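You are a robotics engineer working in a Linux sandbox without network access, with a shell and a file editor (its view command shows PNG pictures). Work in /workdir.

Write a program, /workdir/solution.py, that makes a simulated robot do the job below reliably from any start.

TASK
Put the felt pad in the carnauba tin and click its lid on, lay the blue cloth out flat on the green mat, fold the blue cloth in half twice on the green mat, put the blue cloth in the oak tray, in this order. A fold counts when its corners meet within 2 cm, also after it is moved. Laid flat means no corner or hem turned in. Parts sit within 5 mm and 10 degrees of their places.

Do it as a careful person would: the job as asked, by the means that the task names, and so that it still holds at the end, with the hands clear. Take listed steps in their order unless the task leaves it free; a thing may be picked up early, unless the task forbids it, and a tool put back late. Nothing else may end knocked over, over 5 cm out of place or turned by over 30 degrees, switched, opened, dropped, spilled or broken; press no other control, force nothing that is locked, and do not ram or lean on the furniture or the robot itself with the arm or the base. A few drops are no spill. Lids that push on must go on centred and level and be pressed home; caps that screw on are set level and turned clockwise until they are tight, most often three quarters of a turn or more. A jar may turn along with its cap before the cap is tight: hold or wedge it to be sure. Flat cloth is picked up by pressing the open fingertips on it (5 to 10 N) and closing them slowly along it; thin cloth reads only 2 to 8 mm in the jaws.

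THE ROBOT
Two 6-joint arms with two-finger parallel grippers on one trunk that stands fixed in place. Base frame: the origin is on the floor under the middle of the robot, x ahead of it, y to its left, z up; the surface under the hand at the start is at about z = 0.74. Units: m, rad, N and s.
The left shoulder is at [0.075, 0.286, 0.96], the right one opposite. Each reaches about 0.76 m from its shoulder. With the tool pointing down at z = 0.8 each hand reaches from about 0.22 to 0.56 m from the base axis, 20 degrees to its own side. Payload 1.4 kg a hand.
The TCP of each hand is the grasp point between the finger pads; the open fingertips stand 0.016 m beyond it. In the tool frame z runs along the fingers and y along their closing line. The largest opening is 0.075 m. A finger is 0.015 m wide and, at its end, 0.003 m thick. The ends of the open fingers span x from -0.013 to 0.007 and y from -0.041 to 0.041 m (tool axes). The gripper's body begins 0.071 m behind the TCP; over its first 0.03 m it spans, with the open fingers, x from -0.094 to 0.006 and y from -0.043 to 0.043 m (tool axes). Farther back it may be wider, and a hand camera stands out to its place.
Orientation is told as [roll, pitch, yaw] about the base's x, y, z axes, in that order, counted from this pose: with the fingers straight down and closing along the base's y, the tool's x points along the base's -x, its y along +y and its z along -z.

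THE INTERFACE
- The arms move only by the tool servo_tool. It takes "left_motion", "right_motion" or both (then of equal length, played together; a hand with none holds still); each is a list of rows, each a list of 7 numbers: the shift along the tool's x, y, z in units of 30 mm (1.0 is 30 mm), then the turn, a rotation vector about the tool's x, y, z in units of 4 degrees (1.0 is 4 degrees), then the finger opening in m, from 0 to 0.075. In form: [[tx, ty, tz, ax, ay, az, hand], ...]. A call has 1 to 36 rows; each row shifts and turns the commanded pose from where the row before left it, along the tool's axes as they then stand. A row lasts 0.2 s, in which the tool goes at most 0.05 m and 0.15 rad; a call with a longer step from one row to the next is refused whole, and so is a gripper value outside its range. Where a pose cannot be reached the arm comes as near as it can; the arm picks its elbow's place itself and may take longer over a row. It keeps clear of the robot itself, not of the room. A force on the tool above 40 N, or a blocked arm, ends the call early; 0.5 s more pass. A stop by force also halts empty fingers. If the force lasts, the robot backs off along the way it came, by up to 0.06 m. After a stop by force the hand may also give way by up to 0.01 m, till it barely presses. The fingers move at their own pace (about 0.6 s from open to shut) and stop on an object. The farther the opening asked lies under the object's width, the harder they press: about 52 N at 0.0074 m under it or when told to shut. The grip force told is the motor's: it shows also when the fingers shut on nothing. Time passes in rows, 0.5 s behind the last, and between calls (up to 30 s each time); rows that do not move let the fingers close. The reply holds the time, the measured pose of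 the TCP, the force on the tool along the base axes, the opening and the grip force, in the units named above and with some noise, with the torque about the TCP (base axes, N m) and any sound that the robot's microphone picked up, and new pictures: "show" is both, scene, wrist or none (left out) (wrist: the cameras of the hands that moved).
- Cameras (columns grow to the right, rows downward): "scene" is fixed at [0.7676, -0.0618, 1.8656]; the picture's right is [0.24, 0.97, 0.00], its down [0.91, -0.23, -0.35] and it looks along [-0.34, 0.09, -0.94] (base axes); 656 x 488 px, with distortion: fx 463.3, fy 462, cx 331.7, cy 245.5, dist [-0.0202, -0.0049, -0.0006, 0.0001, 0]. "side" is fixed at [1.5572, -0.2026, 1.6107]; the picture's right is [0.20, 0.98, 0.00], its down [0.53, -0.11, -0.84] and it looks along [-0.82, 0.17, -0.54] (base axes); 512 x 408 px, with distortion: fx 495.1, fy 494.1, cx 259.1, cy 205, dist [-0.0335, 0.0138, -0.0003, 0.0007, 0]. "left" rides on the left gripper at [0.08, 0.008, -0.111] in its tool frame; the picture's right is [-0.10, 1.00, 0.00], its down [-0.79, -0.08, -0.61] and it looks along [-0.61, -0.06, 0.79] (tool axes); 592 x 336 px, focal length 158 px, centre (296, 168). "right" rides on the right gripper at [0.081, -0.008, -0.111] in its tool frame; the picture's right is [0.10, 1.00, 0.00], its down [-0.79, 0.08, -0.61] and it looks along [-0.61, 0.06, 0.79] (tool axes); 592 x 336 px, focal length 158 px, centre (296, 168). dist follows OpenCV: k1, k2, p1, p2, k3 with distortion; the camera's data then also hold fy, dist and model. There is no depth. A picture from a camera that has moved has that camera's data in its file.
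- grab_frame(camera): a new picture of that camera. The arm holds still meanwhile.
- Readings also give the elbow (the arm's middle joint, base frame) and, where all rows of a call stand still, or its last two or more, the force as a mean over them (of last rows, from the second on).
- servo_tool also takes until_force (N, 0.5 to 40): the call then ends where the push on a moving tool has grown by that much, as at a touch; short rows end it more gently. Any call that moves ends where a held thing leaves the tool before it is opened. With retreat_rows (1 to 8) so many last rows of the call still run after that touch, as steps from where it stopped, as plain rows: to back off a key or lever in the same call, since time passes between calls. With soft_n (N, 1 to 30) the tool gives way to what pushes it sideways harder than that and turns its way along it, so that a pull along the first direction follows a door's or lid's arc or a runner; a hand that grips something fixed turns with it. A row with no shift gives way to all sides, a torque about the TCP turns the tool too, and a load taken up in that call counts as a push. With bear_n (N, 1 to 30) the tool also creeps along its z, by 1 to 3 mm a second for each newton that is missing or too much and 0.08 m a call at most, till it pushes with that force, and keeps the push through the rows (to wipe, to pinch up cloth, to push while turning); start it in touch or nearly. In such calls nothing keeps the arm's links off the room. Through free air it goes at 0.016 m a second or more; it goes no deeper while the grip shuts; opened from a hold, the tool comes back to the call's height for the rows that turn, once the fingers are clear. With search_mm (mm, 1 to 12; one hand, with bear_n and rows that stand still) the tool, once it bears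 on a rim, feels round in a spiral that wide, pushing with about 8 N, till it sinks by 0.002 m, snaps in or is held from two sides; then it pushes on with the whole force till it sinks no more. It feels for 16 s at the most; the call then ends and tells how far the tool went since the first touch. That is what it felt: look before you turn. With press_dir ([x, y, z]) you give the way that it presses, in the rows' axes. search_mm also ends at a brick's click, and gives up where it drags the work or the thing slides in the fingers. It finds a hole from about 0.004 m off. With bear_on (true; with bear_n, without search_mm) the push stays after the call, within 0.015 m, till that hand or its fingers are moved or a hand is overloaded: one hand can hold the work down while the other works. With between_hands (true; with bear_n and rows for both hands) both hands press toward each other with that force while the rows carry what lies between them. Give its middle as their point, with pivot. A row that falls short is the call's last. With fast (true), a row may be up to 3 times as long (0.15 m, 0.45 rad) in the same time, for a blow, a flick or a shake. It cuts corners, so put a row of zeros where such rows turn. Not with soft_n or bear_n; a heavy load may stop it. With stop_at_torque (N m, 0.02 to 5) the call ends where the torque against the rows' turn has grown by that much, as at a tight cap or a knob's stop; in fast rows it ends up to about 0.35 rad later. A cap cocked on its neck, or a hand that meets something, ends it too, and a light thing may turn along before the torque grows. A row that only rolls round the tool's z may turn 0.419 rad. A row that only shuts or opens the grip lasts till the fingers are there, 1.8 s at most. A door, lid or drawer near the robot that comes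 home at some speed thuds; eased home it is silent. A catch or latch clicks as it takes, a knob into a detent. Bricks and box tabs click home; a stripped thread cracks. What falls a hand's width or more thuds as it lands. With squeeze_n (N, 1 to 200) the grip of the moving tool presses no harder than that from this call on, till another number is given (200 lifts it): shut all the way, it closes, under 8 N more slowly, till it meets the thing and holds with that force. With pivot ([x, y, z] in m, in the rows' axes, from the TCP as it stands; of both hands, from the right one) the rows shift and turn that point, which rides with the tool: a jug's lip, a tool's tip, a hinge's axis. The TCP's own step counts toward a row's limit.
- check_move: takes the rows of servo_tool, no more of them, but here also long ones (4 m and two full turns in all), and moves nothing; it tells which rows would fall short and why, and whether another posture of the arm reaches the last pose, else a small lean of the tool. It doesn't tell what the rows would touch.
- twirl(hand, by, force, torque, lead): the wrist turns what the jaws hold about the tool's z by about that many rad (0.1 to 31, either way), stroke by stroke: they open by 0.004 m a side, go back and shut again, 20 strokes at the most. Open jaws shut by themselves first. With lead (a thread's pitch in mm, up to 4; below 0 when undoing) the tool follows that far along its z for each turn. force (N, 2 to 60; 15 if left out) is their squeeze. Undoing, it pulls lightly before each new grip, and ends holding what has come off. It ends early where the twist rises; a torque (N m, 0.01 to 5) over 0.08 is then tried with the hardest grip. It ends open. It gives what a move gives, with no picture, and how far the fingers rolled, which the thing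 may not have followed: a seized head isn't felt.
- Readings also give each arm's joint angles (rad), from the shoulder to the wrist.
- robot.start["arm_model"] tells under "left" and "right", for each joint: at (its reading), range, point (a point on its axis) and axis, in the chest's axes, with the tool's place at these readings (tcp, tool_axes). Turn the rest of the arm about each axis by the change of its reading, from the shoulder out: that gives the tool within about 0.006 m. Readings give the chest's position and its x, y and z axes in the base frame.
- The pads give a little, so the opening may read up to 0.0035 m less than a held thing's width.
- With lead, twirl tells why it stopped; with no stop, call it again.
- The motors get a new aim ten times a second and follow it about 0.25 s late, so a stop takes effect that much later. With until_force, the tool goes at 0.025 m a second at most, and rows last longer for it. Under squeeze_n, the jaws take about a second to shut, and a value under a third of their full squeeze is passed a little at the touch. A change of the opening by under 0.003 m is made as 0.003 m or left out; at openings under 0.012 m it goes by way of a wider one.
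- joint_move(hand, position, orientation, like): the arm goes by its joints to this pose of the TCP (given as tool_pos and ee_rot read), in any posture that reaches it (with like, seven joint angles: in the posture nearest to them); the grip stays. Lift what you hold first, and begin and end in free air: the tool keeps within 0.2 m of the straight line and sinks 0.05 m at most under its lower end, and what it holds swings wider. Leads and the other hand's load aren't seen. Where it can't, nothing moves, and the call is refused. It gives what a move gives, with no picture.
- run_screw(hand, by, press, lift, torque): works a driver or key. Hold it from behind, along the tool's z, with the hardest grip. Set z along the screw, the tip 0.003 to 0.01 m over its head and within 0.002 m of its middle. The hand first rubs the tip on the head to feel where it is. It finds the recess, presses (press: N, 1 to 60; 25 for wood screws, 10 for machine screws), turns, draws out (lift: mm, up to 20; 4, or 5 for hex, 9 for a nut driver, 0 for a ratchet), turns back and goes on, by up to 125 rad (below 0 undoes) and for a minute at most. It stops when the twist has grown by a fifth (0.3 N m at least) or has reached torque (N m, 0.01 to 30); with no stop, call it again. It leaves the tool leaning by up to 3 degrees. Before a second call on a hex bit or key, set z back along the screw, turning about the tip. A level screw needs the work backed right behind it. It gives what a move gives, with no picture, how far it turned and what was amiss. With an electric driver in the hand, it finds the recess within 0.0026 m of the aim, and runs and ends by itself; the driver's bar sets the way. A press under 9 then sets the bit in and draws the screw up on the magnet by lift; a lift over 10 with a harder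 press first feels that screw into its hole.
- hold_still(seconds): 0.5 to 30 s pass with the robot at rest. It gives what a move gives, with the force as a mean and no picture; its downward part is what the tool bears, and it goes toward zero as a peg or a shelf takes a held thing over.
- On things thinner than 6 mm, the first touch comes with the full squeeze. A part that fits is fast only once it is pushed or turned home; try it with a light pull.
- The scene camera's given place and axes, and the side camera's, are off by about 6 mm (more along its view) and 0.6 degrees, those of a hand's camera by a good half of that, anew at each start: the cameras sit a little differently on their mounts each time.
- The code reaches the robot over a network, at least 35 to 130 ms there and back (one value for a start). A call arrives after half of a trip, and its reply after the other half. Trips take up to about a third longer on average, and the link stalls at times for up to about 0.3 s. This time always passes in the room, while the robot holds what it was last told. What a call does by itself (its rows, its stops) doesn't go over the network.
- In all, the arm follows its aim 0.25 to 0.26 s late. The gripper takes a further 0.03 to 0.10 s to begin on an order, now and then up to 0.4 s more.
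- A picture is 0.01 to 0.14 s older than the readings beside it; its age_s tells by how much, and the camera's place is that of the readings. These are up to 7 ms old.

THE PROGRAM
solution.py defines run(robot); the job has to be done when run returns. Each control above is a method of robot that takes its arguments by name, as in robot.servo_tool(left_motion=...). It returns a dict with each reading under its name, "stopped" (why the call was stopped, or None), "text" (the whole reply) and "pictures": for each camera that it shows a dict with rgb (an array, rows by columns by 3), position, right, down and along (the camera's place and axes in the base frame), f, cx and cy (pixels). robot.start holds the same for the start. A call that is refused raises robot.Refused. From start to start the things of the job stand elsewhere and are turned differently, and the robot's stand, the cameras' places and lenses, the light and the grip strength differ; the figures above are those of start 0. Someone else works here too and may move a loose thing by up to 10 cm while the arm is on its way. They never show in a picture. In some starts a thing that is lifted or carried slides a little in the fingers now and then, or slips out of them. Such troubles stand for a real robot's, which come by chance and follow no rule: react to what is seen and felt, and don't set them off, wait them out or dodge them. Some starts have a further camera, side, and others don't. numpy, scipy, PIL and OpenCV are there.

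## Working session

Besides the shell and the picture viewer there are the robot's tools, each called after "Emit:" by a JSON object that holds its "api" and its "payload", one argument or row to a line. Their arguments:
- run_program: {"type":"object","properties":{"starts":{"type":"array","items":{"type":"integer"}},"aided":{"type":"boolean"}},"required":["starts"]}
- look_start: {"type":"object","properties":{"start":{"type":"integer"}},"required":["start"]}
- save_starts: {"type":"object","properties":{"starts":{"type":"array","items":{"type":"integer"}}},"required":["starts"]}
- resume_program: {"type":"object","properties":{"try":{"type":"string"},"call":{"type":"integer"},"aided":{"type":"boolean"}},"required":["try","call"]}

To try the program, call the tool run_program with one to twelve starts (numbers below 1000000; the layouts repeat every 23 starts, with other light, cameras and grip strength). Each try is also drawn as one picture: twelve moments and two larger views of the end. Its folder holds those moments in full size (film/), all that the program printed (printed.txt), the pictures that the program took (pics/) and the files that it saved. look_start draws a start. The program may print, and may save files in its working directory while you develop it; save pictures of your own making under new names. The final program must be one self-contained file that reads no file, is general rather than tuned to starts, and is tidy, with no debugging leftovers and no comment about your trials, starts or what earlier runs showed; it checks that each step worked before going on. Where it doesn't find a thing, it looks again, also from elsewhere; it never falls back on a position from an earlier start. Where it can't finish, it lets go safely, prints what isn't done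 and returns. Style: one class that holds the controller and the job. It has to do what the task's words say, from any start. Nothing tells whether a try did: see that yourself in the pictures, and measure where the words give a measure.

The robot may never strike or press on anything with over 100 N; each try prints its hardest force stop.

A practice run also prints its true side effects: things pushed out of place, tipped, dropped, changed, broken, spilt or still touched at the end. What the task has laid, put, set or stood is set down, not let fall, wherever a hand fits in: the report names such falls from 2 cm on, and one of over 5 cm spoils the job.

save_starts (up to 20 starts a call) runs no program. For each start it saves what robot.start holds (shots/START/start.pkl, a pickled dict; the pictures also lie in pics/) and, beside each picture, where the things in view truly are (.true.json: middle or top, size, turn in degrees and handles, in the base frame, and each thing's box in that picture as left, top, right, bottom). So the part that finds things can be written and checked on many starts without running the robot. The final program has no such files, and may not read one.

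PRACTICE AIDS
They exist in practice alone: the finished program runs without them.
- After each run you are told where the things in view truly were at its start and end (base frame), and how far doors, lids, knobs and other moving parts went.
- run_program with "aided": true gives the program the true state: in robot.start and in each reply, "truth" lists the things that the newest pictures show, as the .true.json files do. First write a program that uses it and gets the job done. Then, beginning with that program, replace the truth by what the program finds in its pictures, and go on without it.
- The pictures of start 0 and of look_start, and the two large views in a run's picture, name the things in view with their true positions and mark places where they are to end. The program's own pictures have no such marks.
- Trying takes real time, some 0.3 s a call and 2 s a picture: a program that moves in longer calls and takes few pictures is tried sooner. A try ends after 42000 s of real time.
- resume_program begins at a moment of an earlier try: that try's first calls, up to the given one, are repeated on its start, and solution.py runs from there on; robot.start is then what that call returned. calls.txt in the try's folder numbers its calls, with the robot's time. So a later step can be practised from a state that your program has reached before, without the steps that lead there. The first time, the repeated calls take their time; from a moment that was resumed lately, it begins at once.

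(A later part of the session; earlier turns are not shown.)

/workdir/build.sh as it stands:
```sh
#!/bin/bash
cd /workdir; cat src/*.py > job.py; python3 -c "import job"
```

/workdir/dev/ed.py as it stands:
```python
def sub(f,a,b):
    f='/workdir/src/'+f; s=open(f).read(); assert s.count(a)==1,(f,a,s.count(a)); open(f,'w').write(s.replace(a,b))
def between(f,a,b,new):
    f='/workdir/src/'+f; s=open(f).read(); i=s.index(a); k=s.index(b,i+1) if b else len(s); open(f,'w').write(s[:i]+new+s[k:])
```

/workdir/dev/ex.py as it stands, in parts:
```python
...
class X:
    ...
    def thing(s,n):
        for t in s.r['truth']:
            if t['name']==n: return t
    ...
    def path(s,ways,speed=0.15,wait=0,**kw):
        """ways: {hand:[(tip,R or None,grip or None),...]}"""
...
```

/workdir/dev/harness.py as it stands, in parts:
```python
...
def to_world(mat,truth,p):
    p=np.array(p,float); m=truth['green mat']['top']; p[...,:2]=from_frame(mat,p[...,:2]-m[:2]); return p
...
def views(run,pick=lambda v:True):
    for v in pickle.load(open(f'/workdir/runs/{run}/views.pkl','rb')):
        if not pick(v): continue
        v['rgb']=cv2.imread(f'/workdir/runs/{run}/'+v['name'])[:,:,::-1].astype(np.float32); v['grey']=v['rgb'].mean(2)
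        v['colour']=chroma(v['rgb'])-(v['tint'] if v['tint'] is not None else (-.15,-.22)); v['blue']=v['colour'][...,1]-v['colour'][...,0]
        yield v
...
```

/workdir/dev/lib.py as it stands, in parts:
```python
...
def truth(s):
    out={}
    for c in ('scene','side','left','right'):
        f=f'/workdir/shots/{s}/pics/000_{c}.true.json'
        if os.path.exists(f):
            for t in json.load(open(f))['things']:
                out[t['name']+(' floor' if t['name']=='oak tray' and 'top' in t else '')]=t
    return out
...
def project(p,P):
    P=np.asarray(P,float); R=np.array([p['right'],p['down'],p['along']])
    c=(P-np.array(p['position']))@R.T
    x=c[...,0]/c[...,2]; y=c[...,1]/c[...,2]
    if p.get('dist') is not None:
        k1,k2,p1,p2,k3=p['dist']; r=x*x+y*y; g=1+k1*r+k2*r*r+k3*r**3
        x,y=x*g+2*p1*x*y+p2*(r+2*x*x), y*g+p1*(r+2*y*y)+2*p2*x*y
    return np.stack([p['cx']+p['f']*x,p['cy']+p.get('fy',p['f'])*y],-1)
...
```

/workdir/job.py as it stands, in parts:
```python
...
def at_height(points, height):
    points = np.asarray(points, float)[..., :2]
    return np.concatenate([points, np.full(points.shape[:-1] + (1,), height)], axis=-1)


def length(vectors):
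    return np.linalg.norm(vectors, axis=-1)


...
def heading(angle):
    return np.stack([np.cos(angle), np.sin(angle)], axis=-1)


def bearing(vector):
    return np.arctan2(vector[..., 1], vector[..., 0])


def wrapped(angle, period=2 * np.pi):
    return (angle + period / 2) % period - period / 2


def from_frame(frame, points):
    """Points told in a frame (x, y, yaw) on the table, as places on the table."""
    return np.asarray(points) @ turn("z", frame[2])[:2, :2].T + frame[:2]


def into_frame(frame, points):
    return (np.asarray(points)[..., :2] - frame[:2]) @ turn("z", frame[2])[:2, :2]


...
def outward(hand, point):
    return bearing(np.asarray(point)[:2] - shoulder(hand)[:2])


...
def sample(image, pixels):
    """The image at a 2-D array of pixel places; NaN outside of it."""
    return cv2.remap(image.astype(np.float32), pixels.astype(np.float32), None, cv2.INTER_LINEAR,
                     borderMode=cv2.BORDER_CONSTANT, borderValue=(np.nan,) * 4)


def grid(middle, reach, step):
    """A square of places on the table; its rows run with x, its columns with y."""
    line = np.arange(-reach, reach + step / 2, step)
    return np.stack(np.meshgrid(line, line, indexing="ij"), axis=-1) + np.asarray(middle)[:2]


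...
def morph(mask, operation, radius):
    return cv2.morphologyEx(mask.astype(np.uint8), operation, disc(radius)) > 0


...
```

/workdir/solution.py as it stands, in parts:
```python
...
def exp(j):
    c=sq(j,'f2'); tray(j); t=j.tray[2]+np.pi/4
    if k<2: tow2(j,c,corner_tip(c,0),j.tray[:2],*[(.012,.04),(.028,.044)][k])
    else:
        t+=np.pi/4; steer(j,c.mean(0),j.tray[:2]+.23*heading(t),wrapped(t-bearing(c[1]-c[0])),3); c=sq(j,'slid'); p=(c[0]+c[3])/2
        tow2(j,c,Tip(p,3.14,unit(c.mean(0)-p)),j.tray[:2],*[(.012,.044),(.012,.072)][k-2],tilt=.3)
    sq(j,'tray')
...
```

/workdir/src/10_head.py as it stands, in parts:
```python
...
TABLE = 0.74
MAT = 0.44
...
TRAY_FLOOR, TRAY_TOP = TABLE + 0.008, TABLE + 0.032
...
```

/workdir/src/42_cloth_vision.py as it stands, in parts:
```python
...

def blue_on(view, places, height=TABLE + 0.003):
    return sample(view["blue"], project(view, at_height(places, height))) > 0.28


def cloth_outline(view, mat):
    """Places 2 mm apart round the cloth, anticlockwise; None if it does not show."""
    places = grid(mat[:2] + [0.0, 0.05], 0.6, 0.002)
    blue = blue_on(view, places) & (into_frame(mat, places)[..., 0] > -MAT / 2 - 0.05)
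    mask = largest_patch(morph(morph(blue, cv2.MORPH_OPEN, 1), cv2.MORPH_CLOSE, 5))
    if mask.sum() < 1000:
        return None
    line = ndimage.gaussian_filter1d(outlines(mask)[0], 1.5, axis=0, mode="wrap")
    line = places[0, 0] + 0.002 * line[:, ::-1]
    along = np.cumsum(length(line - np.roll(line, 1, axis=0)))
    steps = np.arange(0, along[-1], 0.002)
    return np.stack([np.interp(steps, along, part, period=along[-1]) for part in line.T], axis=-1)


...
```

View /workdir/view/m.png

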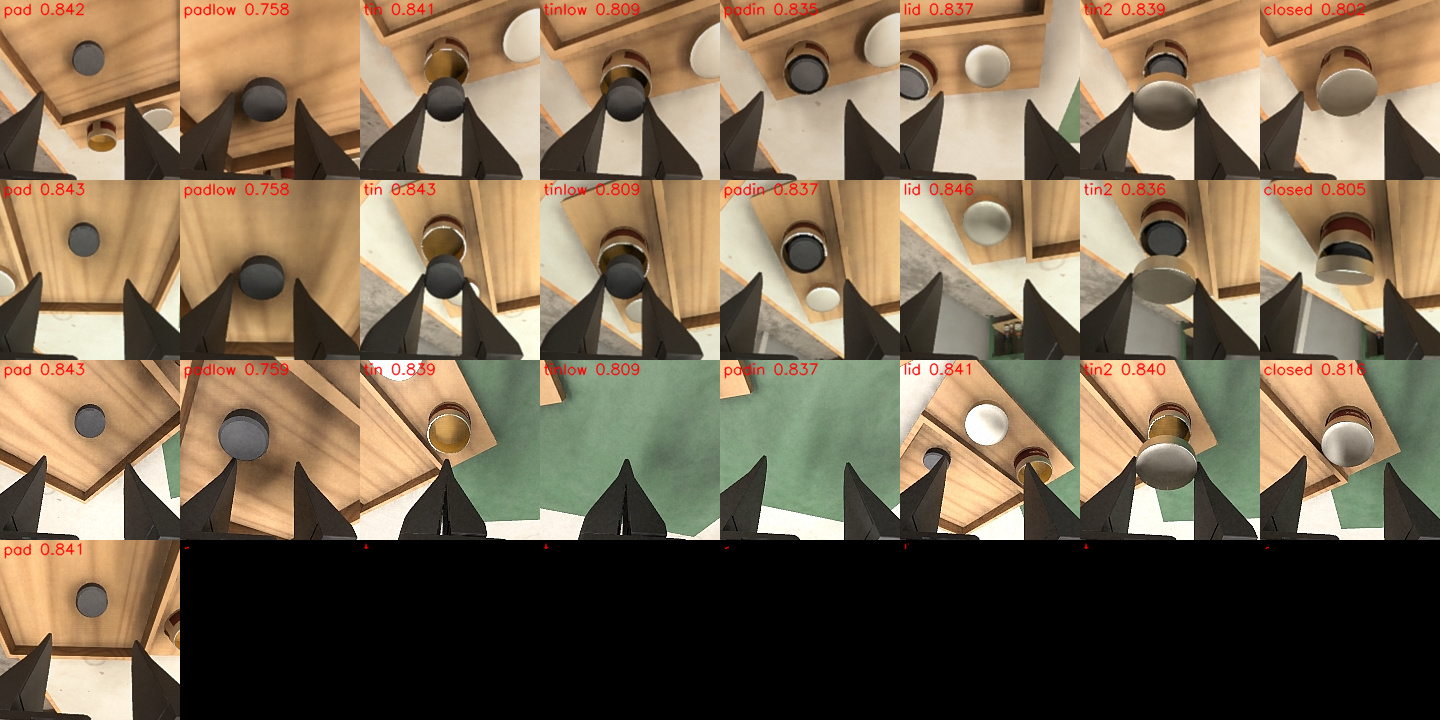

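```bash
cd /workdir && python3 - <<'E'
import sys; sys.path.insert(0,'dev')
from lib import *
for n in ('felt pad','carnauba tin lid','carnauba wax tin'):
    print(n,{str(truth(s)[n].get('size')) for s in range(40) if n in truth(s)}, truth(0)[n])
E
cat > src/40_tray_vision.py <<'E'
# ---------------------------------------------------------------- the tray and its things in pictures

def from_above(view, name, places, height):
    """A channel of the picture at places of one height; NaN where they do not show."""
    pixels = project(view, at_height(places, height))
    values = sample(view[name], pixels)
    values[sample(view["blind"], pixels) > 0] = np.nan
    return values


def matched(image, pattern):
    return cv2.filter2D(np.nan_to_num(image).astype(np.float32), -1, pattern.astype(np.float32),
                        borderType=cv2.BORDER_CONSTANT)


def beyond_tray(local):
    """How far points, told in the tray's frame, lie outside of it."""
    return np.maximum(np.maximum(local[..., 0] - TRAY_LEDGE, -local[..., 0] - TRAY_OUTER),
                      abs(local[..., 1]) - TRAY_OUTER)


def level_at(tray, place):
    """The height of what a small thing stands on there."""
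    local = into_frame(tray, place)
    return TABLE if beyond_tray(local) > 0 else LEDGE_TOP if local[0] > TRAY_OUTER else TRAY_FLOOR


def find_tray(view, mat):
    """The tray's frame (the middle of its well, heading for its ledge); None unless nearly all of it shows."""
    places, height = grid(mat[:2] - [0, 0.15], 0.6, 0.004), TABLE + 0.014
    colour = from_above(view, "blue", places, height)
    wood = morph((colour < WOOD) & (into_frame(mat, places)[..., 0] > -MAT / 2 - 0.04), cv2.MORPH_OPEN, 3)
    votes, offset = np.where(wood, 1.0, -1.0) * np.isfinite(colour), (TRAY_LEDGE - TRAY_OUTER) / 2
    best, tray = 0.0, None
    for yaw in np.radians(np.arange(0, 180, 6)):
        beyond = beyond_tray(into_frame(np.r_[-offset * heading(yaw), yaw], grid([0, 0], 0.24, 0.004)))
        inside, around = beyond < -0.004, abs(beyond - 0.02) < 0.014
        scores = matched(votes, inside / inside.sum() - around / around.sum()) / 2
        if scores.max() > best:
            best, tray = scores.max(), np.r_[places.reshape(-1, 2)[scores.argmax()] - offset * heading(yaw), yaw]
    if best < 0.6:
        return None
    edge = places[morph(wood, cv2.MORPH_GRADIENT, 1) & morph(np.isfinite(colour), cv2.MORPH_ERODE, 3)]
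    edge = edge[abs(beyond_tray(into_frame(tray, edge))) < 0.02]
    tray = least_squares(lambda frame: beyond_tray(into_frame(frame, edge)), tray, loss="cauchy", f_scale=0.004).x

    def wall_shows(frame):
        strip = np.stack(np.meshgrid(np.arange(0.098, 0.122, 0.002), np.linspace(-0.09, 0.09, 40)), axis=-1)
        grey = np.nan_to_num(from_above(view, "grey", from_frame(frame, strip), TRAY_TOP))
        return abs(np.median(np.diff(grey, axis=1), axis=0)).sum()

    return max(tray, np.r_[from_frame(tray, [2 * offset, 0]), tray[2] - np.pi], key=wall_shows)


def rim_votes(view, places, height, radius, toward=None):
    """For each place, how well edges run along a circle round it, or along its half that faces this way."""
    logs = np.log(from_above(view, "rgb", places, height) + 10)
    slope = cv2.Sobel(logs, -1, 0, 1, ksize=5) + 1j * cv2.Sobel(logs, -1, 1, 0, ksize=5)
    edges = (slope ** 2).sum(axis=2) / ((abs(slope) ** 2).sum(axis=2) + 100)
    offsets = grid([0, 0], 0.032, 0.001)
    weights = np.exp(-((length(offsets) - radius) / 0.001) ** 2) * (toward is None or offsets @ toward > 0)
    return sum(matched(part, wave(2 * bearing(offsets)) * weights / weights.sum())
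               for part, wave in ((edges.real, np.cos), (edges.imag, np.sin)))


def find_round(view, thing, near, reach, level, looks):
    """The middle of a round thing that stands near a place and whose top has one of these looks, or None."""
    places, top = grid(near, reach + 0.04, 0.001), level + thing.height
    scores = (rim_votes(view, places, top, thing.radius)
              + 0.4 * rim_votes(view, places, level, thing.radius, view["pose"][:2, 3] - near[:2]))
    peaks = (scores == ndimage.maximum_filter(scores, 25)) & (scores > 0.3) & (length(places - near[:2]) < reach)
    for row, column in np.argwhere(peaks)[np.argsort(-scores[peaks])]:
        patch = np.s_[row - 2:row + 3, column - 2:column + 3]
        weights = np.maximum(scores[patch] - 0.9 * scores[row, column], 0)
        middle = np.tensordot(weights, places[patch]) / weights.sum()
        if look_of(view, middle, top) in looks:
            find_round.score = scores[row, column]
            return middle
    return None


def look_of(view, middle, height):
    """What a round top shows: wax or wood, felt, or metal."""
    rings = middle + np.array([0.004, 0.008, 0.012, 0.036, 0.042])[:, None, None] * heading(np.arange(0, 6.28, 0.2))
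    colour, grey = (np.ma.masked_invalid(from_above(view, name, rings, height)) for name in ("blue", "grey"))
    look_of.last = np.ma.median(colour[:3]), np.ma.median(grey[:3]) / np.ma.median(grey[3:])
    if colour[:3].count() < 30 or not WOOD < np.ma.median(colour[:3]) < 0.4:
        return "wax"
    return "felt" if np.ma.median(grey[:3]) < 0.85 * np.ma.median(grey[3:]) else "metal"


E
python3 - <<'E'
import sys; sys.path.insert(0,'/workdir/dev')
from ed import *
between('10_head.py','TRAY_FLOOR,','# The robot','''TRAY_FLOOR, LEDGE_TOP, TRAY_TOP = TABLE + 0.008, TABLE + 0.018, TABLE + 0.032
TRAY_OUTER, TRAY_INNER, TRAY_LEDGE = 0.114, 0.104, 0.198  # from the middle of its well
Round = namedtuple("Round", "radius height")
PAD, TIN, LID = Round(0.019, 0.018), Round(0.025, 0.032), Round(0.028, 0.013)  # the tin: above the ledge
WOOD = -0.25  # wood is less blue than this

''')
E
./build.sh; cat > dev/pv.py <<'E'
import sys; sys.path.insert(0,'/workdir/dev')
from harness import *
import glob
R=sorted(os.path.basename(p) for p in glob.glob('runs/00[678]_*')+glob.glob('runs/034_*')+glob.glob('runs/01[347]_*'))
seen=set()
for r in R:
    for v in list(views(r,lambda v:v['camera']=='scene' and v['mat'] is not None))[:1]:
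        W=lambda n,k='centre':to_world(v['mat'],v['truth'],v['truth'][n][k])[:2]
        w=W('oak tray floor','top'); key=(r.split('_')[1],round(w[1],2))
        if key in seen: continue
        seen.add(key); t0=time.time(); t=find_tray(v,v['mat']); s=f'{r} {time.time()-t0:.1f}s '
        if t is None: print(s,'none'); continue
        s+=f"{((t[:2]-w)*1000).round()} {np.degrees(wrapped(t[2]-bearing(W('oak tray')-w))):.0f}"
        for n,th in (('felt pad',PAD),('carnauba wax tin',TIN),('carnauba tin lid',LID)):
            if n not in v['truth']: continue
            p=find_round(v,th,W(n),.03,level_at(t,W(n)),('wax','felt','metal')); s+=' | '+(f"{((p-W(n))*1000).round()} s{find_round.score:.2f} {look_of.last[0]:.2f} {look_of.last[1]:.2f}" if p is not None else 'none')
        print(s)
E
python3 dev/pv.py
```

```text
felt pad {'[0.041, 0.041, 0.019]'} {'name': 'felt pad', 'centre': [0.379, -0.412, 0.757], 'size': [0.041, 0.041, 0.019], 'yaw': 95.0, 'tilt': 0, 'foot_top_z': [0.748, 0.767], 'box': [154, 103, 180, 125]}
carnauba tin lid {'[0.057, 0.056, 0.013]'} {'name': 'carnauba tin lid', 'centre': [0.506, -0.334, 0.765], 'size': [0.057, 0.056, 0.013], 'yaw': 5.0, 'tilt': 0, 'foot_top_z': [0.758, 0.771], 'box': [200, 159, 221, 175]}
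carnauba wax tin {'[0.052, 0.052, 0.042]'} {'name': 'carnauba wax tin', 'centre': [0.515, -0.429, 0.769], 'size': [0.052, 0.052, 0.042], 'yaw': 95.0, 'tilt': 0, 'foot_top_z': [0.748, 0.79], 'box': [157, 156, 188, 181]}
006_start0 0.1s [-16.  -4.] -0 | [-0. -2.] s0.90 0.02 0.74 | [3. 1.] s1.03 -0.68 0.94 | [ 0. -2.] s0.78 0.13 1.22
006_start2 0.1s [ 2. -5.] 0 | [-0.  0.] s0.94 0.02 0.70 | [2. 2.] s1.02 -0.66 0.97 | [ 0. -1.] s0.98 -0.02 1.49
006_start5 0.1s [2. 1.] -0 | [ 0. -2.] s0.92 0.01 0.73 | [0. 0.] s0.95 -0.79 0.77 | [-0. -2.] s0.65 -0.20 1.19
006_start7 0.1s [-5. -1.] 0 | [ 1. -0.] s0.96 0.01 0.70 | [2. 1.] s1.06 -0.62 0.95 | [-0. -1.] s1.06 0.08 1.42
013_start1 0.1s [1. 0.] -1 | [-0. -1.] s0.72 -0.01 0.73 | [0. 2.] s0.78 -0.72 0.85 | [ 1. -0.] s0.50 0.10 1.22
013_start3 0.1s [1. 2.] 0 | [-0.  1.] s0.95 0.01 0.69 | [1. 3.] s1.03 -0.77 0.84 | [-0.  1.] s0.94 0.10 1.41
013_start6 0.1s [-4.  0.] -0 | [0. 1.] s0.95 0.02 0.70 | [1. 3.] s1.05 -0.63 0.97 | [ 0. -1.] s1.02 0.09 1.45
013_start8 0.1s [-1.  2.] 1 | [0. 0.] s0.99 0.01 0.72 | [1. 3.] s1.03 -0.79 0.81 | [1. 2.] s0.89 0.05 1.38
014_start14 0.1s [ -2. -10.] -0 | [1. 0.] s0.96 0.02 0.69 | [1. 3.] s1.03 -0.66 0.96 | [ 1. -1.] s0.99 0.10 1.44
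017_start11 0.1s [-1. -1.] 1 | [-0.  1.] s0.98 0.02 0.67 | [0. 3.] s1.08 -0.70 0.89 | [ 0. -1.] s1.05 0.17 1.57
017_start12 0.1s [ -5. -12.] 1 | [-0. -1.] s0.97 0.02 0.69 | [1. 3.] s1.05 -0.69 0.91 | [ 0. -0.] s1.03 0.02 1.57
017_start16 0.1s [1. 2.] 0 | [-1.  2.] s0.86 0.01 0.68 | [0. 2.] s0.97 -0.62 0.90 | [-0.  0.] s1.05 0.08 1.54
017_start2 0.1s [ 3. -6.] -0 | [ 1. -0.] s0.93 0.02 0.69 | [2. 2.] s1.03 -0.70 0.97 | [ 1. -0.] s1.01 -0.05 1.71
017_start20 0.1s [-1.  2.] 1 | [-1. -1.] s0.88 0.02 0.69 | [-0.  2.] s1.05 -0.65 0.91 | [-1. -0.] s0.93 0.09 1.36
017_start4 0.1s [-2. -4.] 0 | [-0.  0.] s0.99 0.01 0.68 | [-2.  3.] s1.09 -0.68 0.93 | [-0.  0.] s1.10 0.07 1.60
034_start15 0.1s [-3. -8.] 0 | [-0. -0.] s0.86 0.01 0.69 | [0. 3.] s0.94 -0.71 0.93 | [-0. -2.] s0.79 0.09 1.44
034_start16 0.1s [1. 2.] -1 | [-1.  3.] s0.85 0.01 0.68 | [-1.  3.] s1.02 -0.62 0.89 | [-0. -0.] s0.97 0.08 1.57
034_start20 0.1s [-1.  1.] 1 | [-1. -0.] s0.89 0.02 0.69 | [1. 2.] s1.08 -0.66 0.89 | [ 0. -1.] s0.95 0.09 1.35
034_start6 0.1s [-4. -1.] 2 | [1. 1.] s0.95 0.02 0.70 | [2. 3.] s1.06 -0.64 0.94 | [-0.  0.] s1.02 0.09 1.43
034_start9 0.1s [-8. -8.] 1 | [0. 0.] s1.00 0.02 0.69 | [1. 2.] s1.08 -0.70 1.01 | [-0.  0.] s1.11 0.15 1.56/workdir/job.py:478: RuntimeWarning: invalid value encountered in divide
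  edges = (slope ** 2).sum(axis=2) / ((abs(slope) ** 2).sum(axis=2) + 100)
```

```bash
cd /workdir && python3 - <<'E'
import sys; sys.path.insert(0,'/workdir/dev')
from ed import *
sub('40_tray_vision.py','''    wood = morph((colour < WOOD) & (into_frame(mat, places)[..., 0] > -MAT / 2 - 0.04), cv2.MORPH_OPEN, 3)
''','''    wood = (colour < WOOD) & (into_frame(mat, places)[..., 0] > -MAT / 2 - 0.04)
    gaps = ndimage.label(~wood)[0]
    wood = morph(wood | (np.bincount(gaps.ravel()) < 3000)[gaps], cv2.MORPH_OPEN, 3)
''')
sub('40_tray_vision.py','''(slope ** 2).sum(axis=2) / ((abs(slope) ** 2).sum(axis=2) + 100)''','''np.nansum(slope ** 2, axis=2) / (np.nansum(abs(slope) ** 2, axis=2) + 100)''')
E
./build.sh; python3 dev/pv.py | cut -d'|' -f1 | tr '\n' ';'; echo; cat > dev/pw.py <<'E'
import sys; sys.path.insert(0,'/workdir/dev')
from harness import *
import glob
R=sorted(os.path.basename(p) for p in glob.glob('runs/00[678]_*')+glob.glob('runs/01[012]_*'))
O={}
for r in R:
    seen=set()
    for v in views(r,lambda v:v['camera']=='right' and v['tag'] in('pad','padlow','tin','padin','lid','lidlow','tin2','closed','held','heldlid')):
        t=v['tag']; key=(t,round(v['hands']['right'][2,3]*50))
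        if key in seen: continue
        seen.add(key)
        n,th={'pad':('felt pad',PAD),'padlow':('felt pad',PAD),'held':('felt pad',PAD),'lid':('carnauba tin lid',LID),'lidlow':('carnauba tin lid',LID),'closed':('carnauba tin lid',LID),'heldlid':('carnauba tin lid',LID)}.get(t,('carnauba wax tin',TIN))
        c=to_world(v['mat'],v['truth'],v['truth'][n]['centre']); lev=LEDGE_TOP if th is TIN else c[2]-th.height/2
        p=find_round(v,th,c,.03,lev,('wax','felt','metal')); a=outward('right',c)
        O.setdefault(key,[]).append(r.split('start')[1]+':'+(f"{(into_frame(np.r_[c[:2],a],p)*1000).round().astype(int).tolist()} {find_round.score:.1f} {look_of.last[0]:.1f} {look_of.last[1]:.1f}".replace(', ',',') if p is not None else 'none'))
for k in sorted(O): print(k,' '.join(O[k]))
E
python3 dev/pw.py
```

```text
006_start0 0.1s [-14.  -5.] 1 ;006_start2 0.1s [ 0. -3.] 0 ;006_start5 0.1s [2. 1.] -0 ;006_start7 0.1s [-3. -1.] -0 ;013_start1 0.1s [1. 0.] -1 ;013_start3 0.1s [1. 1.] -0 ;013_start6 0.1s [-2.  0.] -0 ;013_start8 0.1s [-1.  1.] 1 ;014_start14 0.1s [-0.  1.] -0 ;017_start11 0.1s [-0. -1.] 1 ;017_start12 0.1s [2. 1.] 0 ;017_start16 0.1s [1. 2.] 0 ;017_start2 0.1s [-0. -0.] -0 ;017_start20 0.1s [-1.  1.] 1 ;017_start4 0.1s [-1. -2.] 0 ;034_start15 0.1s [ 1. -0.] 0 ;034_start16 0.1s [1. 2.] -1 ;034_start20 0.1s [-1.  1.] 1 ;034_start6 0.1s [-2. -1.] 2 ;034_start9 0.1s [-8. -8.] 1 ;
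('closed', 38) 0:[3,10] 0.5 -0.4 1.0 7:[-2,0] 0.6 -0.1 0.8
('closed', 39) 7:[-6,-1] 0.5 -0.4 1.3
('closed', 40) 5:[27,1] 0.3 -1.2 0.3 0:[-1,-3] 0.8 -0.2 0.8 5:[-17,1] 0.8 -0.3 0.6
('closed', 41) 2:[2,-1] 0.6 -0.6 1.3 2:[-3,-1] 1.0 -0.2 0.9
('closed', 42) 0:[1,-1] 1.1 -0.1 1.0 2:[-3,0] 1.0 -0.1 1.2 7:[-5,-4] 0.9 -0.2 0.7
('held', 42) 0:[0,1] 0.8 -0.0 0.4 2:[-2,-1] 0.7 -0.0 0.3 5:[-2,0] 0.7 0.0 0.3 7:[-5,-5] 0.6 -0.0 0.3 0:[-1,0] 0.8 0.0 0.4 2:[-3,1] 1.1 0.0 0.8 5:[-3,-1] 0.8 0.0 0.5 7:[0,0] 0.6 -0.0 0.5
('heldlid', 41) 5:[-1,-3] 0.5 -0.2 0.6
('heldlid', 42) 5:[14,-2] 0.7 -1.0 0.5 0:[0,0] 0.8 -0.2 0.4 2:[-2,0] 0.8 -0.2 0.4 7:[0,-1] 1.0 -0.2 0.5 0:[0,0] 0.8 -0.2 0.4 2:[-3,0] 0.7 -0.2 0.4 7:[-3,-1] 1.0 -0.2 0.4 0:[0,-1] 0.8 -0.2 0.4 23:[0,0] 0.9 -0.1 1.1 25:[-1,2] 0.7 -0.2 0.4 7:[-1,-1] 1.0 -0.2 0.4 0:[0,-2] 0.8 -0.2 0.5 23:[-2,-1] 0.7 -0.2 0.5 30:[-1,-2] 1.0 -0.2 0.4 46:[-1,-1] 0.8 -0.2 0.6 53:[0,-1] 1.0 -0.2 0.4 7:[-1,-1] 1.0 -0.2 0.4
('heldlid', 43) 0:[5,1] 0.6 -0.9 0.8 7:[-5,-2] 0.6 -0.5 1.0
('heldlid', 44) 2:[0,3] 0.7 -0.8 0.9
('lid', 39) 0:[-1,-1] 1.0 -0.1 0.7 23:[-2,-3] 0.9 -0.2 0.8 30:[-4,-3] 0.9 -0.2 0.7 46:[-2,-3] 0.9 -0.2 0.8 53:[-3,-2] 0.9 -0.2 0.6 7:[-4,-3] 0.8 -0.2 0.7
('lid', 40) 0:[11,-1] 0.7 0.0 0.7 2:[9,1] 0.7 0.0 0.6 5:[-1,0] 0.6 -0.6 0.6 7:[-4,-2] 0.6 -0.4 1.0 0:[-1,-2] 0.9 -0.1 0.9 2:[-1,0] 0.9 -0.2 0.6 5:[-4,-2] 0.9 -0.2 0.7 7:[-4,-3] 0.9 -0.2 0.8
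('lid', 41) 0:[0,-2] 0.9 -0.1 1.0 2:[-2,0] 0.9 -0.2 0.7 7:[-4,-4] 0.9 -0.1 0.9 0:[-1,-2] 0.9 -0.1 0.9 23:[-1,-2] 0.8 -0.1 1.0 25:[-1,1] 1.0 -0.2 0.6 7:[-3,-4] 0.9 -0.1 0.9
('lid', 42) 0:[1,0] 0.6 -0.6 0.9 2:[0,0] 0.7 -0.7 0.7 5:[-1,0] 0.8 -0.3 0.8 7:[-5,-3] 0.7 -0.3 0.8 0:[0,-1] 1.0 -0.1 1.1 2:[-1,-1] 1.0 -0.0 1.7 5:[-3,-2] 0.7 -0.1 1.0 7:[-4,-2] 0.8 -0.1 1.0 0:[0,-2] 0.9 -0.1 1.1 2:[-2,0] 1.0 -0.1 1.8 7:[-4,-4] 0.8 -0.1 1.1 0:[0,-3] 0.9 -0.1 1.1 23:[-1,-2] 0.9 -0.1 1.1 25:[-1,1] 1.0 -0.1 1.5 7:[-4,-4] 0.8 -0.1 1.1
('lidlow', 38) 0:[-1,-1] 0.9 -0.2 0.6 2:[-4,0] 0.8 -0.2 0.7 5:[-6,-1] 0.8 -0.2 0.8 7:[-4,-2] 0.7 -0.2 0.5 0:[-1,-1] 0.9 -0.2 0.6 2:[-3,0] 0.8 -0.2 0.6 7:[-4,-3] 0.8 -0.2 0.5 0:[-2,-2] 0.8 -0.2 0.6 25:[-2,1] 0.9 -0.2 0.5 7:[-3,-3] 0.8 -0.2 0.5 0:[-1,-1] 0.9 -0.2 0.6 23:[-2,-3] 0.8 -0.2 0.7 30:[-4,-3] 0.8 -0.2 0.4 46:[-2,-3] 0.8 -0.2 0.7 53:[-3,-2] 0.8 -0.2 0.4 7:[-4,-3] 0.8 -0.2 0.5
('lidlow', 39) 23:[-2,-3] 0.8 -0.2 0.8
('pad', 39) 0:[-1,0] 1.1 0.0 0.6 2:none 5:[-3,-1] 1.1 0.0 0.5 7:[-3,0] 0.9 0.0 0.5
('pad', 40) 0:[0,0] 1.1 0.0 0.6 2:[-2,1] 1.0 0.0 0.6 5:[0,0] 1.0 0.0 0.5 7:[-5,0] 1.0 0.0 0.5 0:[0,-1] 1.0 0.0 0.6 14:[-1,0] 1.1 0.0 0.7 5:[-3,-1] 1.0 0.0 0.6 7:[-4,-1] 1.0 0.0 0.7
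('pad', 42) 0:[0,0] 1.0 0.0 0.6 2:[-2,2] 1.1 0.0 0.6 5:[0,-1] 1.0 0.0 0.6 7:[-3,0] 1.1 0.0 0.6 0:[1,-2] 1.0 0.0 0.6 14:[0,0] 1.1 0.0 0.7 5:[-1,-2] 1.1 0.0 0.6 7:[-4,-2] 1.0 0.0 0.6 0:[-1,1] 1.0 0.0 0.7 2:[-2,2] 1.0 0.0 0.6 5:[-1,-2] 1.1 0.0 0.6 7:[-3,0] 1.0 0.0 0.6
('padin', 42) 0:[-12,-1] 0.4 -0.6 0.9 2:none 5:[-12,1] 0.4 -0.6 0.7 7:none 0:[1,0] 1.1 0.0 0.7 2:[-1,1] 0.6 -0.7 0.9 5:[-4,-2] 1.2 0.0 0.6 7:[-4,-3] 1.1 0.0 0.5
('padlow', 38) 0:[-1,0] 1.0 0.0 0.5 2:[-4,0] 1.0 0.0 0.8 5:[-4,-2] 1.1 0.0 0.5 7:[-2,0] 0.9 -0.0 0.4
('tin', 42) 2:[-3,1] 0.9 -0.8 0.8 0:[-3,0] 0.8 -1.0 0.7 2:[-2,0] 1.1 -0.8 0.8 5:[-6,0] 0.8 -1.0 0.5 7:[-5,-4] 1.0 -1.0 0.4
('tin', 43) 0:[-3,-1] 0.9 -1.0 0.7 5:[-4,1] 0.9 -0.9 0.6 7:[-6,-4] 1.0 -1.0 0.4
('tin2', 41) 0:[-1,-3] 0.6 -0.6 1.1 25:[-6,0] 0.6 -0.5 0.7 0:[13,0] 0.5 -0.1 1.3 23:[-2,-3] 0.6 -0.6 1.1 30:[-4,-3] 0.8 -1.2 0.5 46:[-2,-3] 0.5 -0.3 1.1 53:[-3,-4] 0.9 -1.0 0.5 7:[-5,-5] 0.9 -1.1 0.5
('tin2', 42) 0:[-2,-2] 0.6 -0.2 0.8 2:[-5,0] 0.6 -0.8 0.7 5:[-3,-2] 1.0 0.0 0.6 7:[-5,-3] 1.0 0.0 0.5 0:[-2,-2] 0.6 -0.7 1.0 2:[-3,1] 0.6 -0.6 0.8 7:[-5,-6] 1.0 -1.0 0.5 0:[-3,-2] 0.6 -0.9 0.8 23:[-2,-2] 1.0 -0.9 0.5 25:[-3,0] 0.7 -0.8 0.7 7:[-5,-5] 1.0 -1.1 0.5 0:[-2,-3] 0.5 -0.1 1.1 30:[-6,-6] 1.0 -1.1 0.5
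('tin2', 43) 0:[9,9] 0.8 -0.8 0.5 5:none 7:[-14,-3] 0.6 -0.6 0.9
('tin2', 44) 2:[5,-5] 0.8 -0.6 1.1
```

```bash
cd /workdir && cat > src/40_tray_vision.py <<'E'
# ---------------------------------------------------------------- the tray and its things in pictures

def from_above(view, name, places, height):
    """A channel of the picture at places of one height; NaN where they do not show."""
    pixels = project(view, at_height(places, height))
    values = sample(view[name], pixels)
    values[sample(view["blind"], pixels) > 0] = np.nan
    return values


def matched(image, pattern):
    return cv2.filter2D(image.astype(np.float32), -1, pattern.astype(np.float32), borderType=cv2.BORDER_CONSTANT)


def edge_votes(view, places, height, patterns):
    """For each pattern (weights, bearings of its normals) and place, how well edges of the picture run along it."""
    logs = np.log(from_above(view, "rgb", places, height) + 10)
    slope = np.nan_to_num(cv2.Sobel(logs, -1, 0, 1, ksize=5) + 1j * cv2.Sobel(logs, -1, 1, 0, ksize=5))
    edges = (slope ** 2).sum(axis=2) / ((abs(slope) ** 2).sum(axis=2) + 100)
    return np.array([(matched(edges.real, weights * np.cos(2 * normals))
                      + matched(edges.imag, weights * np.sin(2 * normals))) / weights.sum()
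                     for weights, normals in patterns])


def beyond_tray(tray, places):
    """How far places lie outside of the tray."""
    along, across = np.moveaxis(into_frame(tray, places), -1, 0)
    return np.max([along - TRAY_LEDGE, -along - TRAY_OUTER, abs(across) - TRAY_OUTER], axis=0)


def level_at(tray, place):
    """The height of what a small thing stands on there."""
    if beyond_tray(tray, place) > 0:
        return TABLE
    return LEDGE_TOP if into_frame(tray, place)[0] > TRAY_OUTER else TRAY_FLOOR


def find_tray(view, mat):
    """The tray's frame (the middle of its well, heading for its ledge); None unless most of it shows."""
    places, offset = grid(mat[:2] - [0, 0.15], 0.6, 0.004), (TRAY_LEDGE - TRAY_OUTER) / 2
    colour = from_above(view, "blue", places, LEDGE_TOP)
    wood = (colour < WOOD) & (into_frame(mat, places)[..., 0] > -MAT / 2 - 0.04)
    gaps = ndimage.label(~morph(wood, cv2.MORPH_CLOSE, 2))[0]
    wood = morph((gaps == 0) | (np.bincount(gaps.ravel()) < 3000)[gaps], cv2.MORPH_OPEN, 3)
    votes, yaws, scores = np.where(wood, 0.5, -0.5) * np.isfinite(colour), np.radians(np.arange(0, 180, 6)), []
    for yaw in yaws:
        beyond = beyond_tray(np.r_[-offset * heading(yaw), yaw], grid([0, 0], 0.24, 0.004))
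        inside, around = beyond < -0.004, abs(beyond - 0.02) < 0.014
        scores.append(matched(votes, inside / inside.sum() - around / around.sum()))
    if np.max(scores) < 0.6:
        return None
    best, row, column = np.unravel_index(np.argmax(scores), np.shape(scores))
    middle, yaws = places[row, column], yaws[best] + np.radians(np.arange(-7, 8))

    def wall_tops(yaw):
        local = abs(into_frame(np.r_[0, 0, yaw], grid([0, 0], 0.17, 0.002)))
        weights = sum(np.exp(-((local.max(axis=2) - edge) / 0.002) ** 2) for edge in (TRAY_INNER, TRAY_OUTER))
        return weights, yaw + np.pi / 2 * local.argmax(axis=2)

    places = grid(middle, 0.24, 0.002)
    scores = edge_votes(view, places, TRAY_TOP, map(wall_tops, yaws)) * (abs(length(places - middle) - offset) < 0.03)
    best, row, column = np.unravel_index(scores.argmax(), scores.shape)
    well = places[row, column]
    return np.r_[well, yaws[best] - np.pi * ((middle - well) @ heading(yaws[best]) < 0)]


def find_round(view, thing, near, reach, level, *looks):
    """The middle of a round thing that stands near a place and whose top has one of these looks, or None."""
    places, offsets = grid(near, reach + 0.04, 0.001), grid([0, 0], 0.032, 0.001)
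    rim = np.exp(-((length(offsets) - thing.radius) / 0.001) ** 2)
    foot = rim * (offsets @ (view["pose"][:2, 3] - near[:2]) > 0)
    scores = (edge_votes(view, places, level + thing.height, [(rim, bearing(offsets))])
              + 0.4 * edge_votes(view, places, level, [(foot, bearing(offsets))]))[0]
    peaks = (scores == ndimage.maximum_filter(scores, 41)) & (scores > 0.42) & (length(places - near[:2]) < reach)
    for row, column in np.argwhere(peaks)[np.argsort(-scores[peaks])]:
        patch = np.s_[row - 2:row + 3, column - 2:column + 3]
        weights = np.maximum(scores[patch] - 0.9 * scores[row, column], 0)
        middle = np.tensordot(weights, places[patch]) / weights.sum()
        if look_of(view, middle, level + thing.height) in looks:
            return middle
    return None


def look_of(view, middle, height):
    """What a round top shows: wax (or wood), felt or metal; None if it is hidden."""
    rings = middle + np.array([0.004, 0.008, 0.012, 0.036, 0.042])[:, None, None] * heading(np.arange(0, 6.28, 0.2))
    colour, grey = (np.ma.masked_invalid(from_above(view, name, rings, height)) for name in ("blue", "grey"))
    colour, light = np.ma.median(colour[:3]), np.ma.median(grey[:3]) / np.ma.median(grey[3:])
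    if grey[:3].count() < 30 or colour > BLUE:
        return None
    return "wax" if colour < -0.38 else "felt" if colour > -0.09 and light < 0.88 else "metal"


E
python3 - <<'E'
import sys; sys.path.insert(0,'/workdir/dev')
from ed import *
sub('10_head.py','WOOD = -0.25  # wood is less blue than this','WOOD, BLUE = -0.25, 0.28  # against the mat, wood is less blue than the first, the cloth more than the second')
sub('10_head.py','Round(0.019, 0.018)','Round(0.0195, 0.019)')
between('42_cloth_vision.py','def blue_on','def cloth_outline','')
sub('42_cloth_vision.py','blue = blue_on(view, places) & (into','blue = (from_above(view, "blue", places, TABLE + 0.003) > BLUE) & (into')
E
./build.sh; sed -i 's/ s{find_round.score:.2f} {look_of.last\[0\]:.2f} {look_of.last\[1\]:.2f}/{look_of(v,p,level_at(t,W(n))+th.height)[0]}/' dev/pv.py; python3 dev/pv.py; grep -l blue_on dev/*.py
```

```text
006_start0 0.3s [8. 5.] -0 | none | none | none
006_start2 0.3s [4. 9.] 1 | none | none | none
006_start5 0.3s [-0. 10.] 0 | none | none | none
006_start7 0.3s [8. 8.] -1 | none | none | none
013_start1 0.3s [-1. 10.] -1 | none | none | none
013_start3 0.3s [-1.  8.] -0 | none | none | none
013_start6 0.3s [8. 9.] -1 | none | none | none
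013_start8 0.3s [6. 8.] 1 | none | none | none
014_start14 0.3s [-1.  9.] -0 | none | none | none
017_start11 0.3s [2. 9.] 0 | none | none | none
017_start12 0.3s [ 1. 10.] -0 | none | none | none
017_start16 0.3s [-2.  5.] -0 | none | none | none
017_start2 0.3s [ 3. 11.] -0 | none | none | none
017_start20 0.3s [2. 1.] 1 | none | none | none
017_start4 0.3s [-3. 11.] -0 | none | none | none
034_start15 0.3s [-2. 11.] -0 | none | none | none
034_start16 0.3s [-1.  5.] -2 | none | none | none
034_start20 0.3s [2. 0.] 1 | none | none | none
034_start6 0.3s [8. 6.] 1 | none | none | none
034_start9 0.3s [ 2. 12.] -0 | none | none | none
```

```bash
cd /workdir && python3 - <<'E'
import sys; sys.path.insert(0,'/workdir/dev')
from ed import *
between('40_tray_vision.py','    def wall_tops','    best, row, column = np.unravel_index(scores.argmax()','''    places, offsets, toward = grid(middle, 0.24, 0.002), grid([0, 0], 0.17, 0.002), view["pose"][:2, 3] - middle

    def square(yaw, size, facing):
        normals = yaw + np.round((bearing(offsets) - yaw) / (np.pi / 2)) * np.pi / 2
        weights = np.exp(-((length(offsets) * np.cos(bearing(offsets) - normals) - size) / 0.002) ** 2)
        return weights * (facing * heading(normals) @ toward >= 0), normals

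    scores = sum(edge_votes(view, places, height, (square(yaw, size, facing) for yaw in yaws)) / (1 + abs(facing))
                 for height, size, facing in ((TRAY_TOP, TRAY_INNER, 0), (TRAY_TOP, TRAY_OUTER, 0),
                                              (TRAY_FLOOR, TRAY_INNER, -1), (TABLE, TRAY_OUTER, 1)))
    scores *= abs(length(places - middle) - offset) < 0.03
''')
sub('40_tray_vision.py','np.arange(-7, 8))\n\n','np.arange(-7, 8))\n')
E
./build.sh; sed -i "s/('wax','felt','metal')/'wax','felt','metal'/" dev/pv.py; python3 dev/pv.py
```

```text
006_start0 0.7s [-2. -3.] -0 | [-0. -2.]f | [3. 1.]w | [ 0. -2.]m
006_start2 0.7s [ 0. -1.] 1 | [0. 0.]f | [2. 2.]w | [ 0. -1.]m
006_start5 0.6s [-2. -2.] 0 | [ 0. -2.]f | [0. 0.]w | [-0. -2.]m
006_start7 0.6s [0. 0.] -1 | [ 1. -0.]f | [2. 1.]w | [-0. -1.]m
013_start1 0.6s [-1. -2.] -1 | [-0. -1.]f | [0. 2.]w | [ 1. -0.]m
013_start3 0.7s [-1.  0.] -0 | [0. 1.]f | [1. 3.]w | [-0.  1.]m
013_start6 0.6s [-0.  1.] -1 | [1. 1.]f | [1. 3.]w | [ 0. -1.]m
013_start8 0.6s [-0. -0.] 1 | [0. 0.]f | [1. 3.]w | [1. 2.]m
014_start14 0.6s [-5. -1.] -0 | [1. 0.]f | [1. 3.]w | [ 1. -1.]m
017_start11 0.6s [ 4. -1.] 0 | [-0.  1.]f | [0. 3.]w | [ 0. -1.]m
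017_start12 0.6s [-1. -2.] -0 | [ 0. -1.]f | [1. 3.]w | [ 0. -0.]m
017_start16 0.6s [-2.  1.] -0 | [-1.  1.]f | [0. 2.]w | [-0.  0.]m
017_start2 0.6s [-1. -1.] -0 | [ 1. -0.]f | [2. 2.]w | [ 1. -0.]m
017_start20 0.6s [-4. -1.] 1 | [-1. -1.]f | [-0.  2.]w | [-1. -0.]m
017_start4 0.6s [1. 1.] -0 | [-0.  0.]f | [-2.  3.]w | [-0.  0.]m
034_start15 0.6s [-0. -1.] -0 | [-0. -0.]f | [0. 3.]w | [-0. -2.]m
034_start16 0.6s [-1.  1.] -2 | [-0.  2.]f | [-1.  3.]w | [-0. -0.]m
034_start20 0.6s [-4.  0.] 1 | [-0. -1.]f | [1. 2.]w | [ 0. -1.]m
034_start6 0.6s [0. 0.] 1 | [1. 1.]f | [2. 3.]w | [-0.  0.]m
034_start9 0.6s [ 0. -0.] -0 | [1. 1.]f | [1. 2.]w | [-0.  0.]m
```

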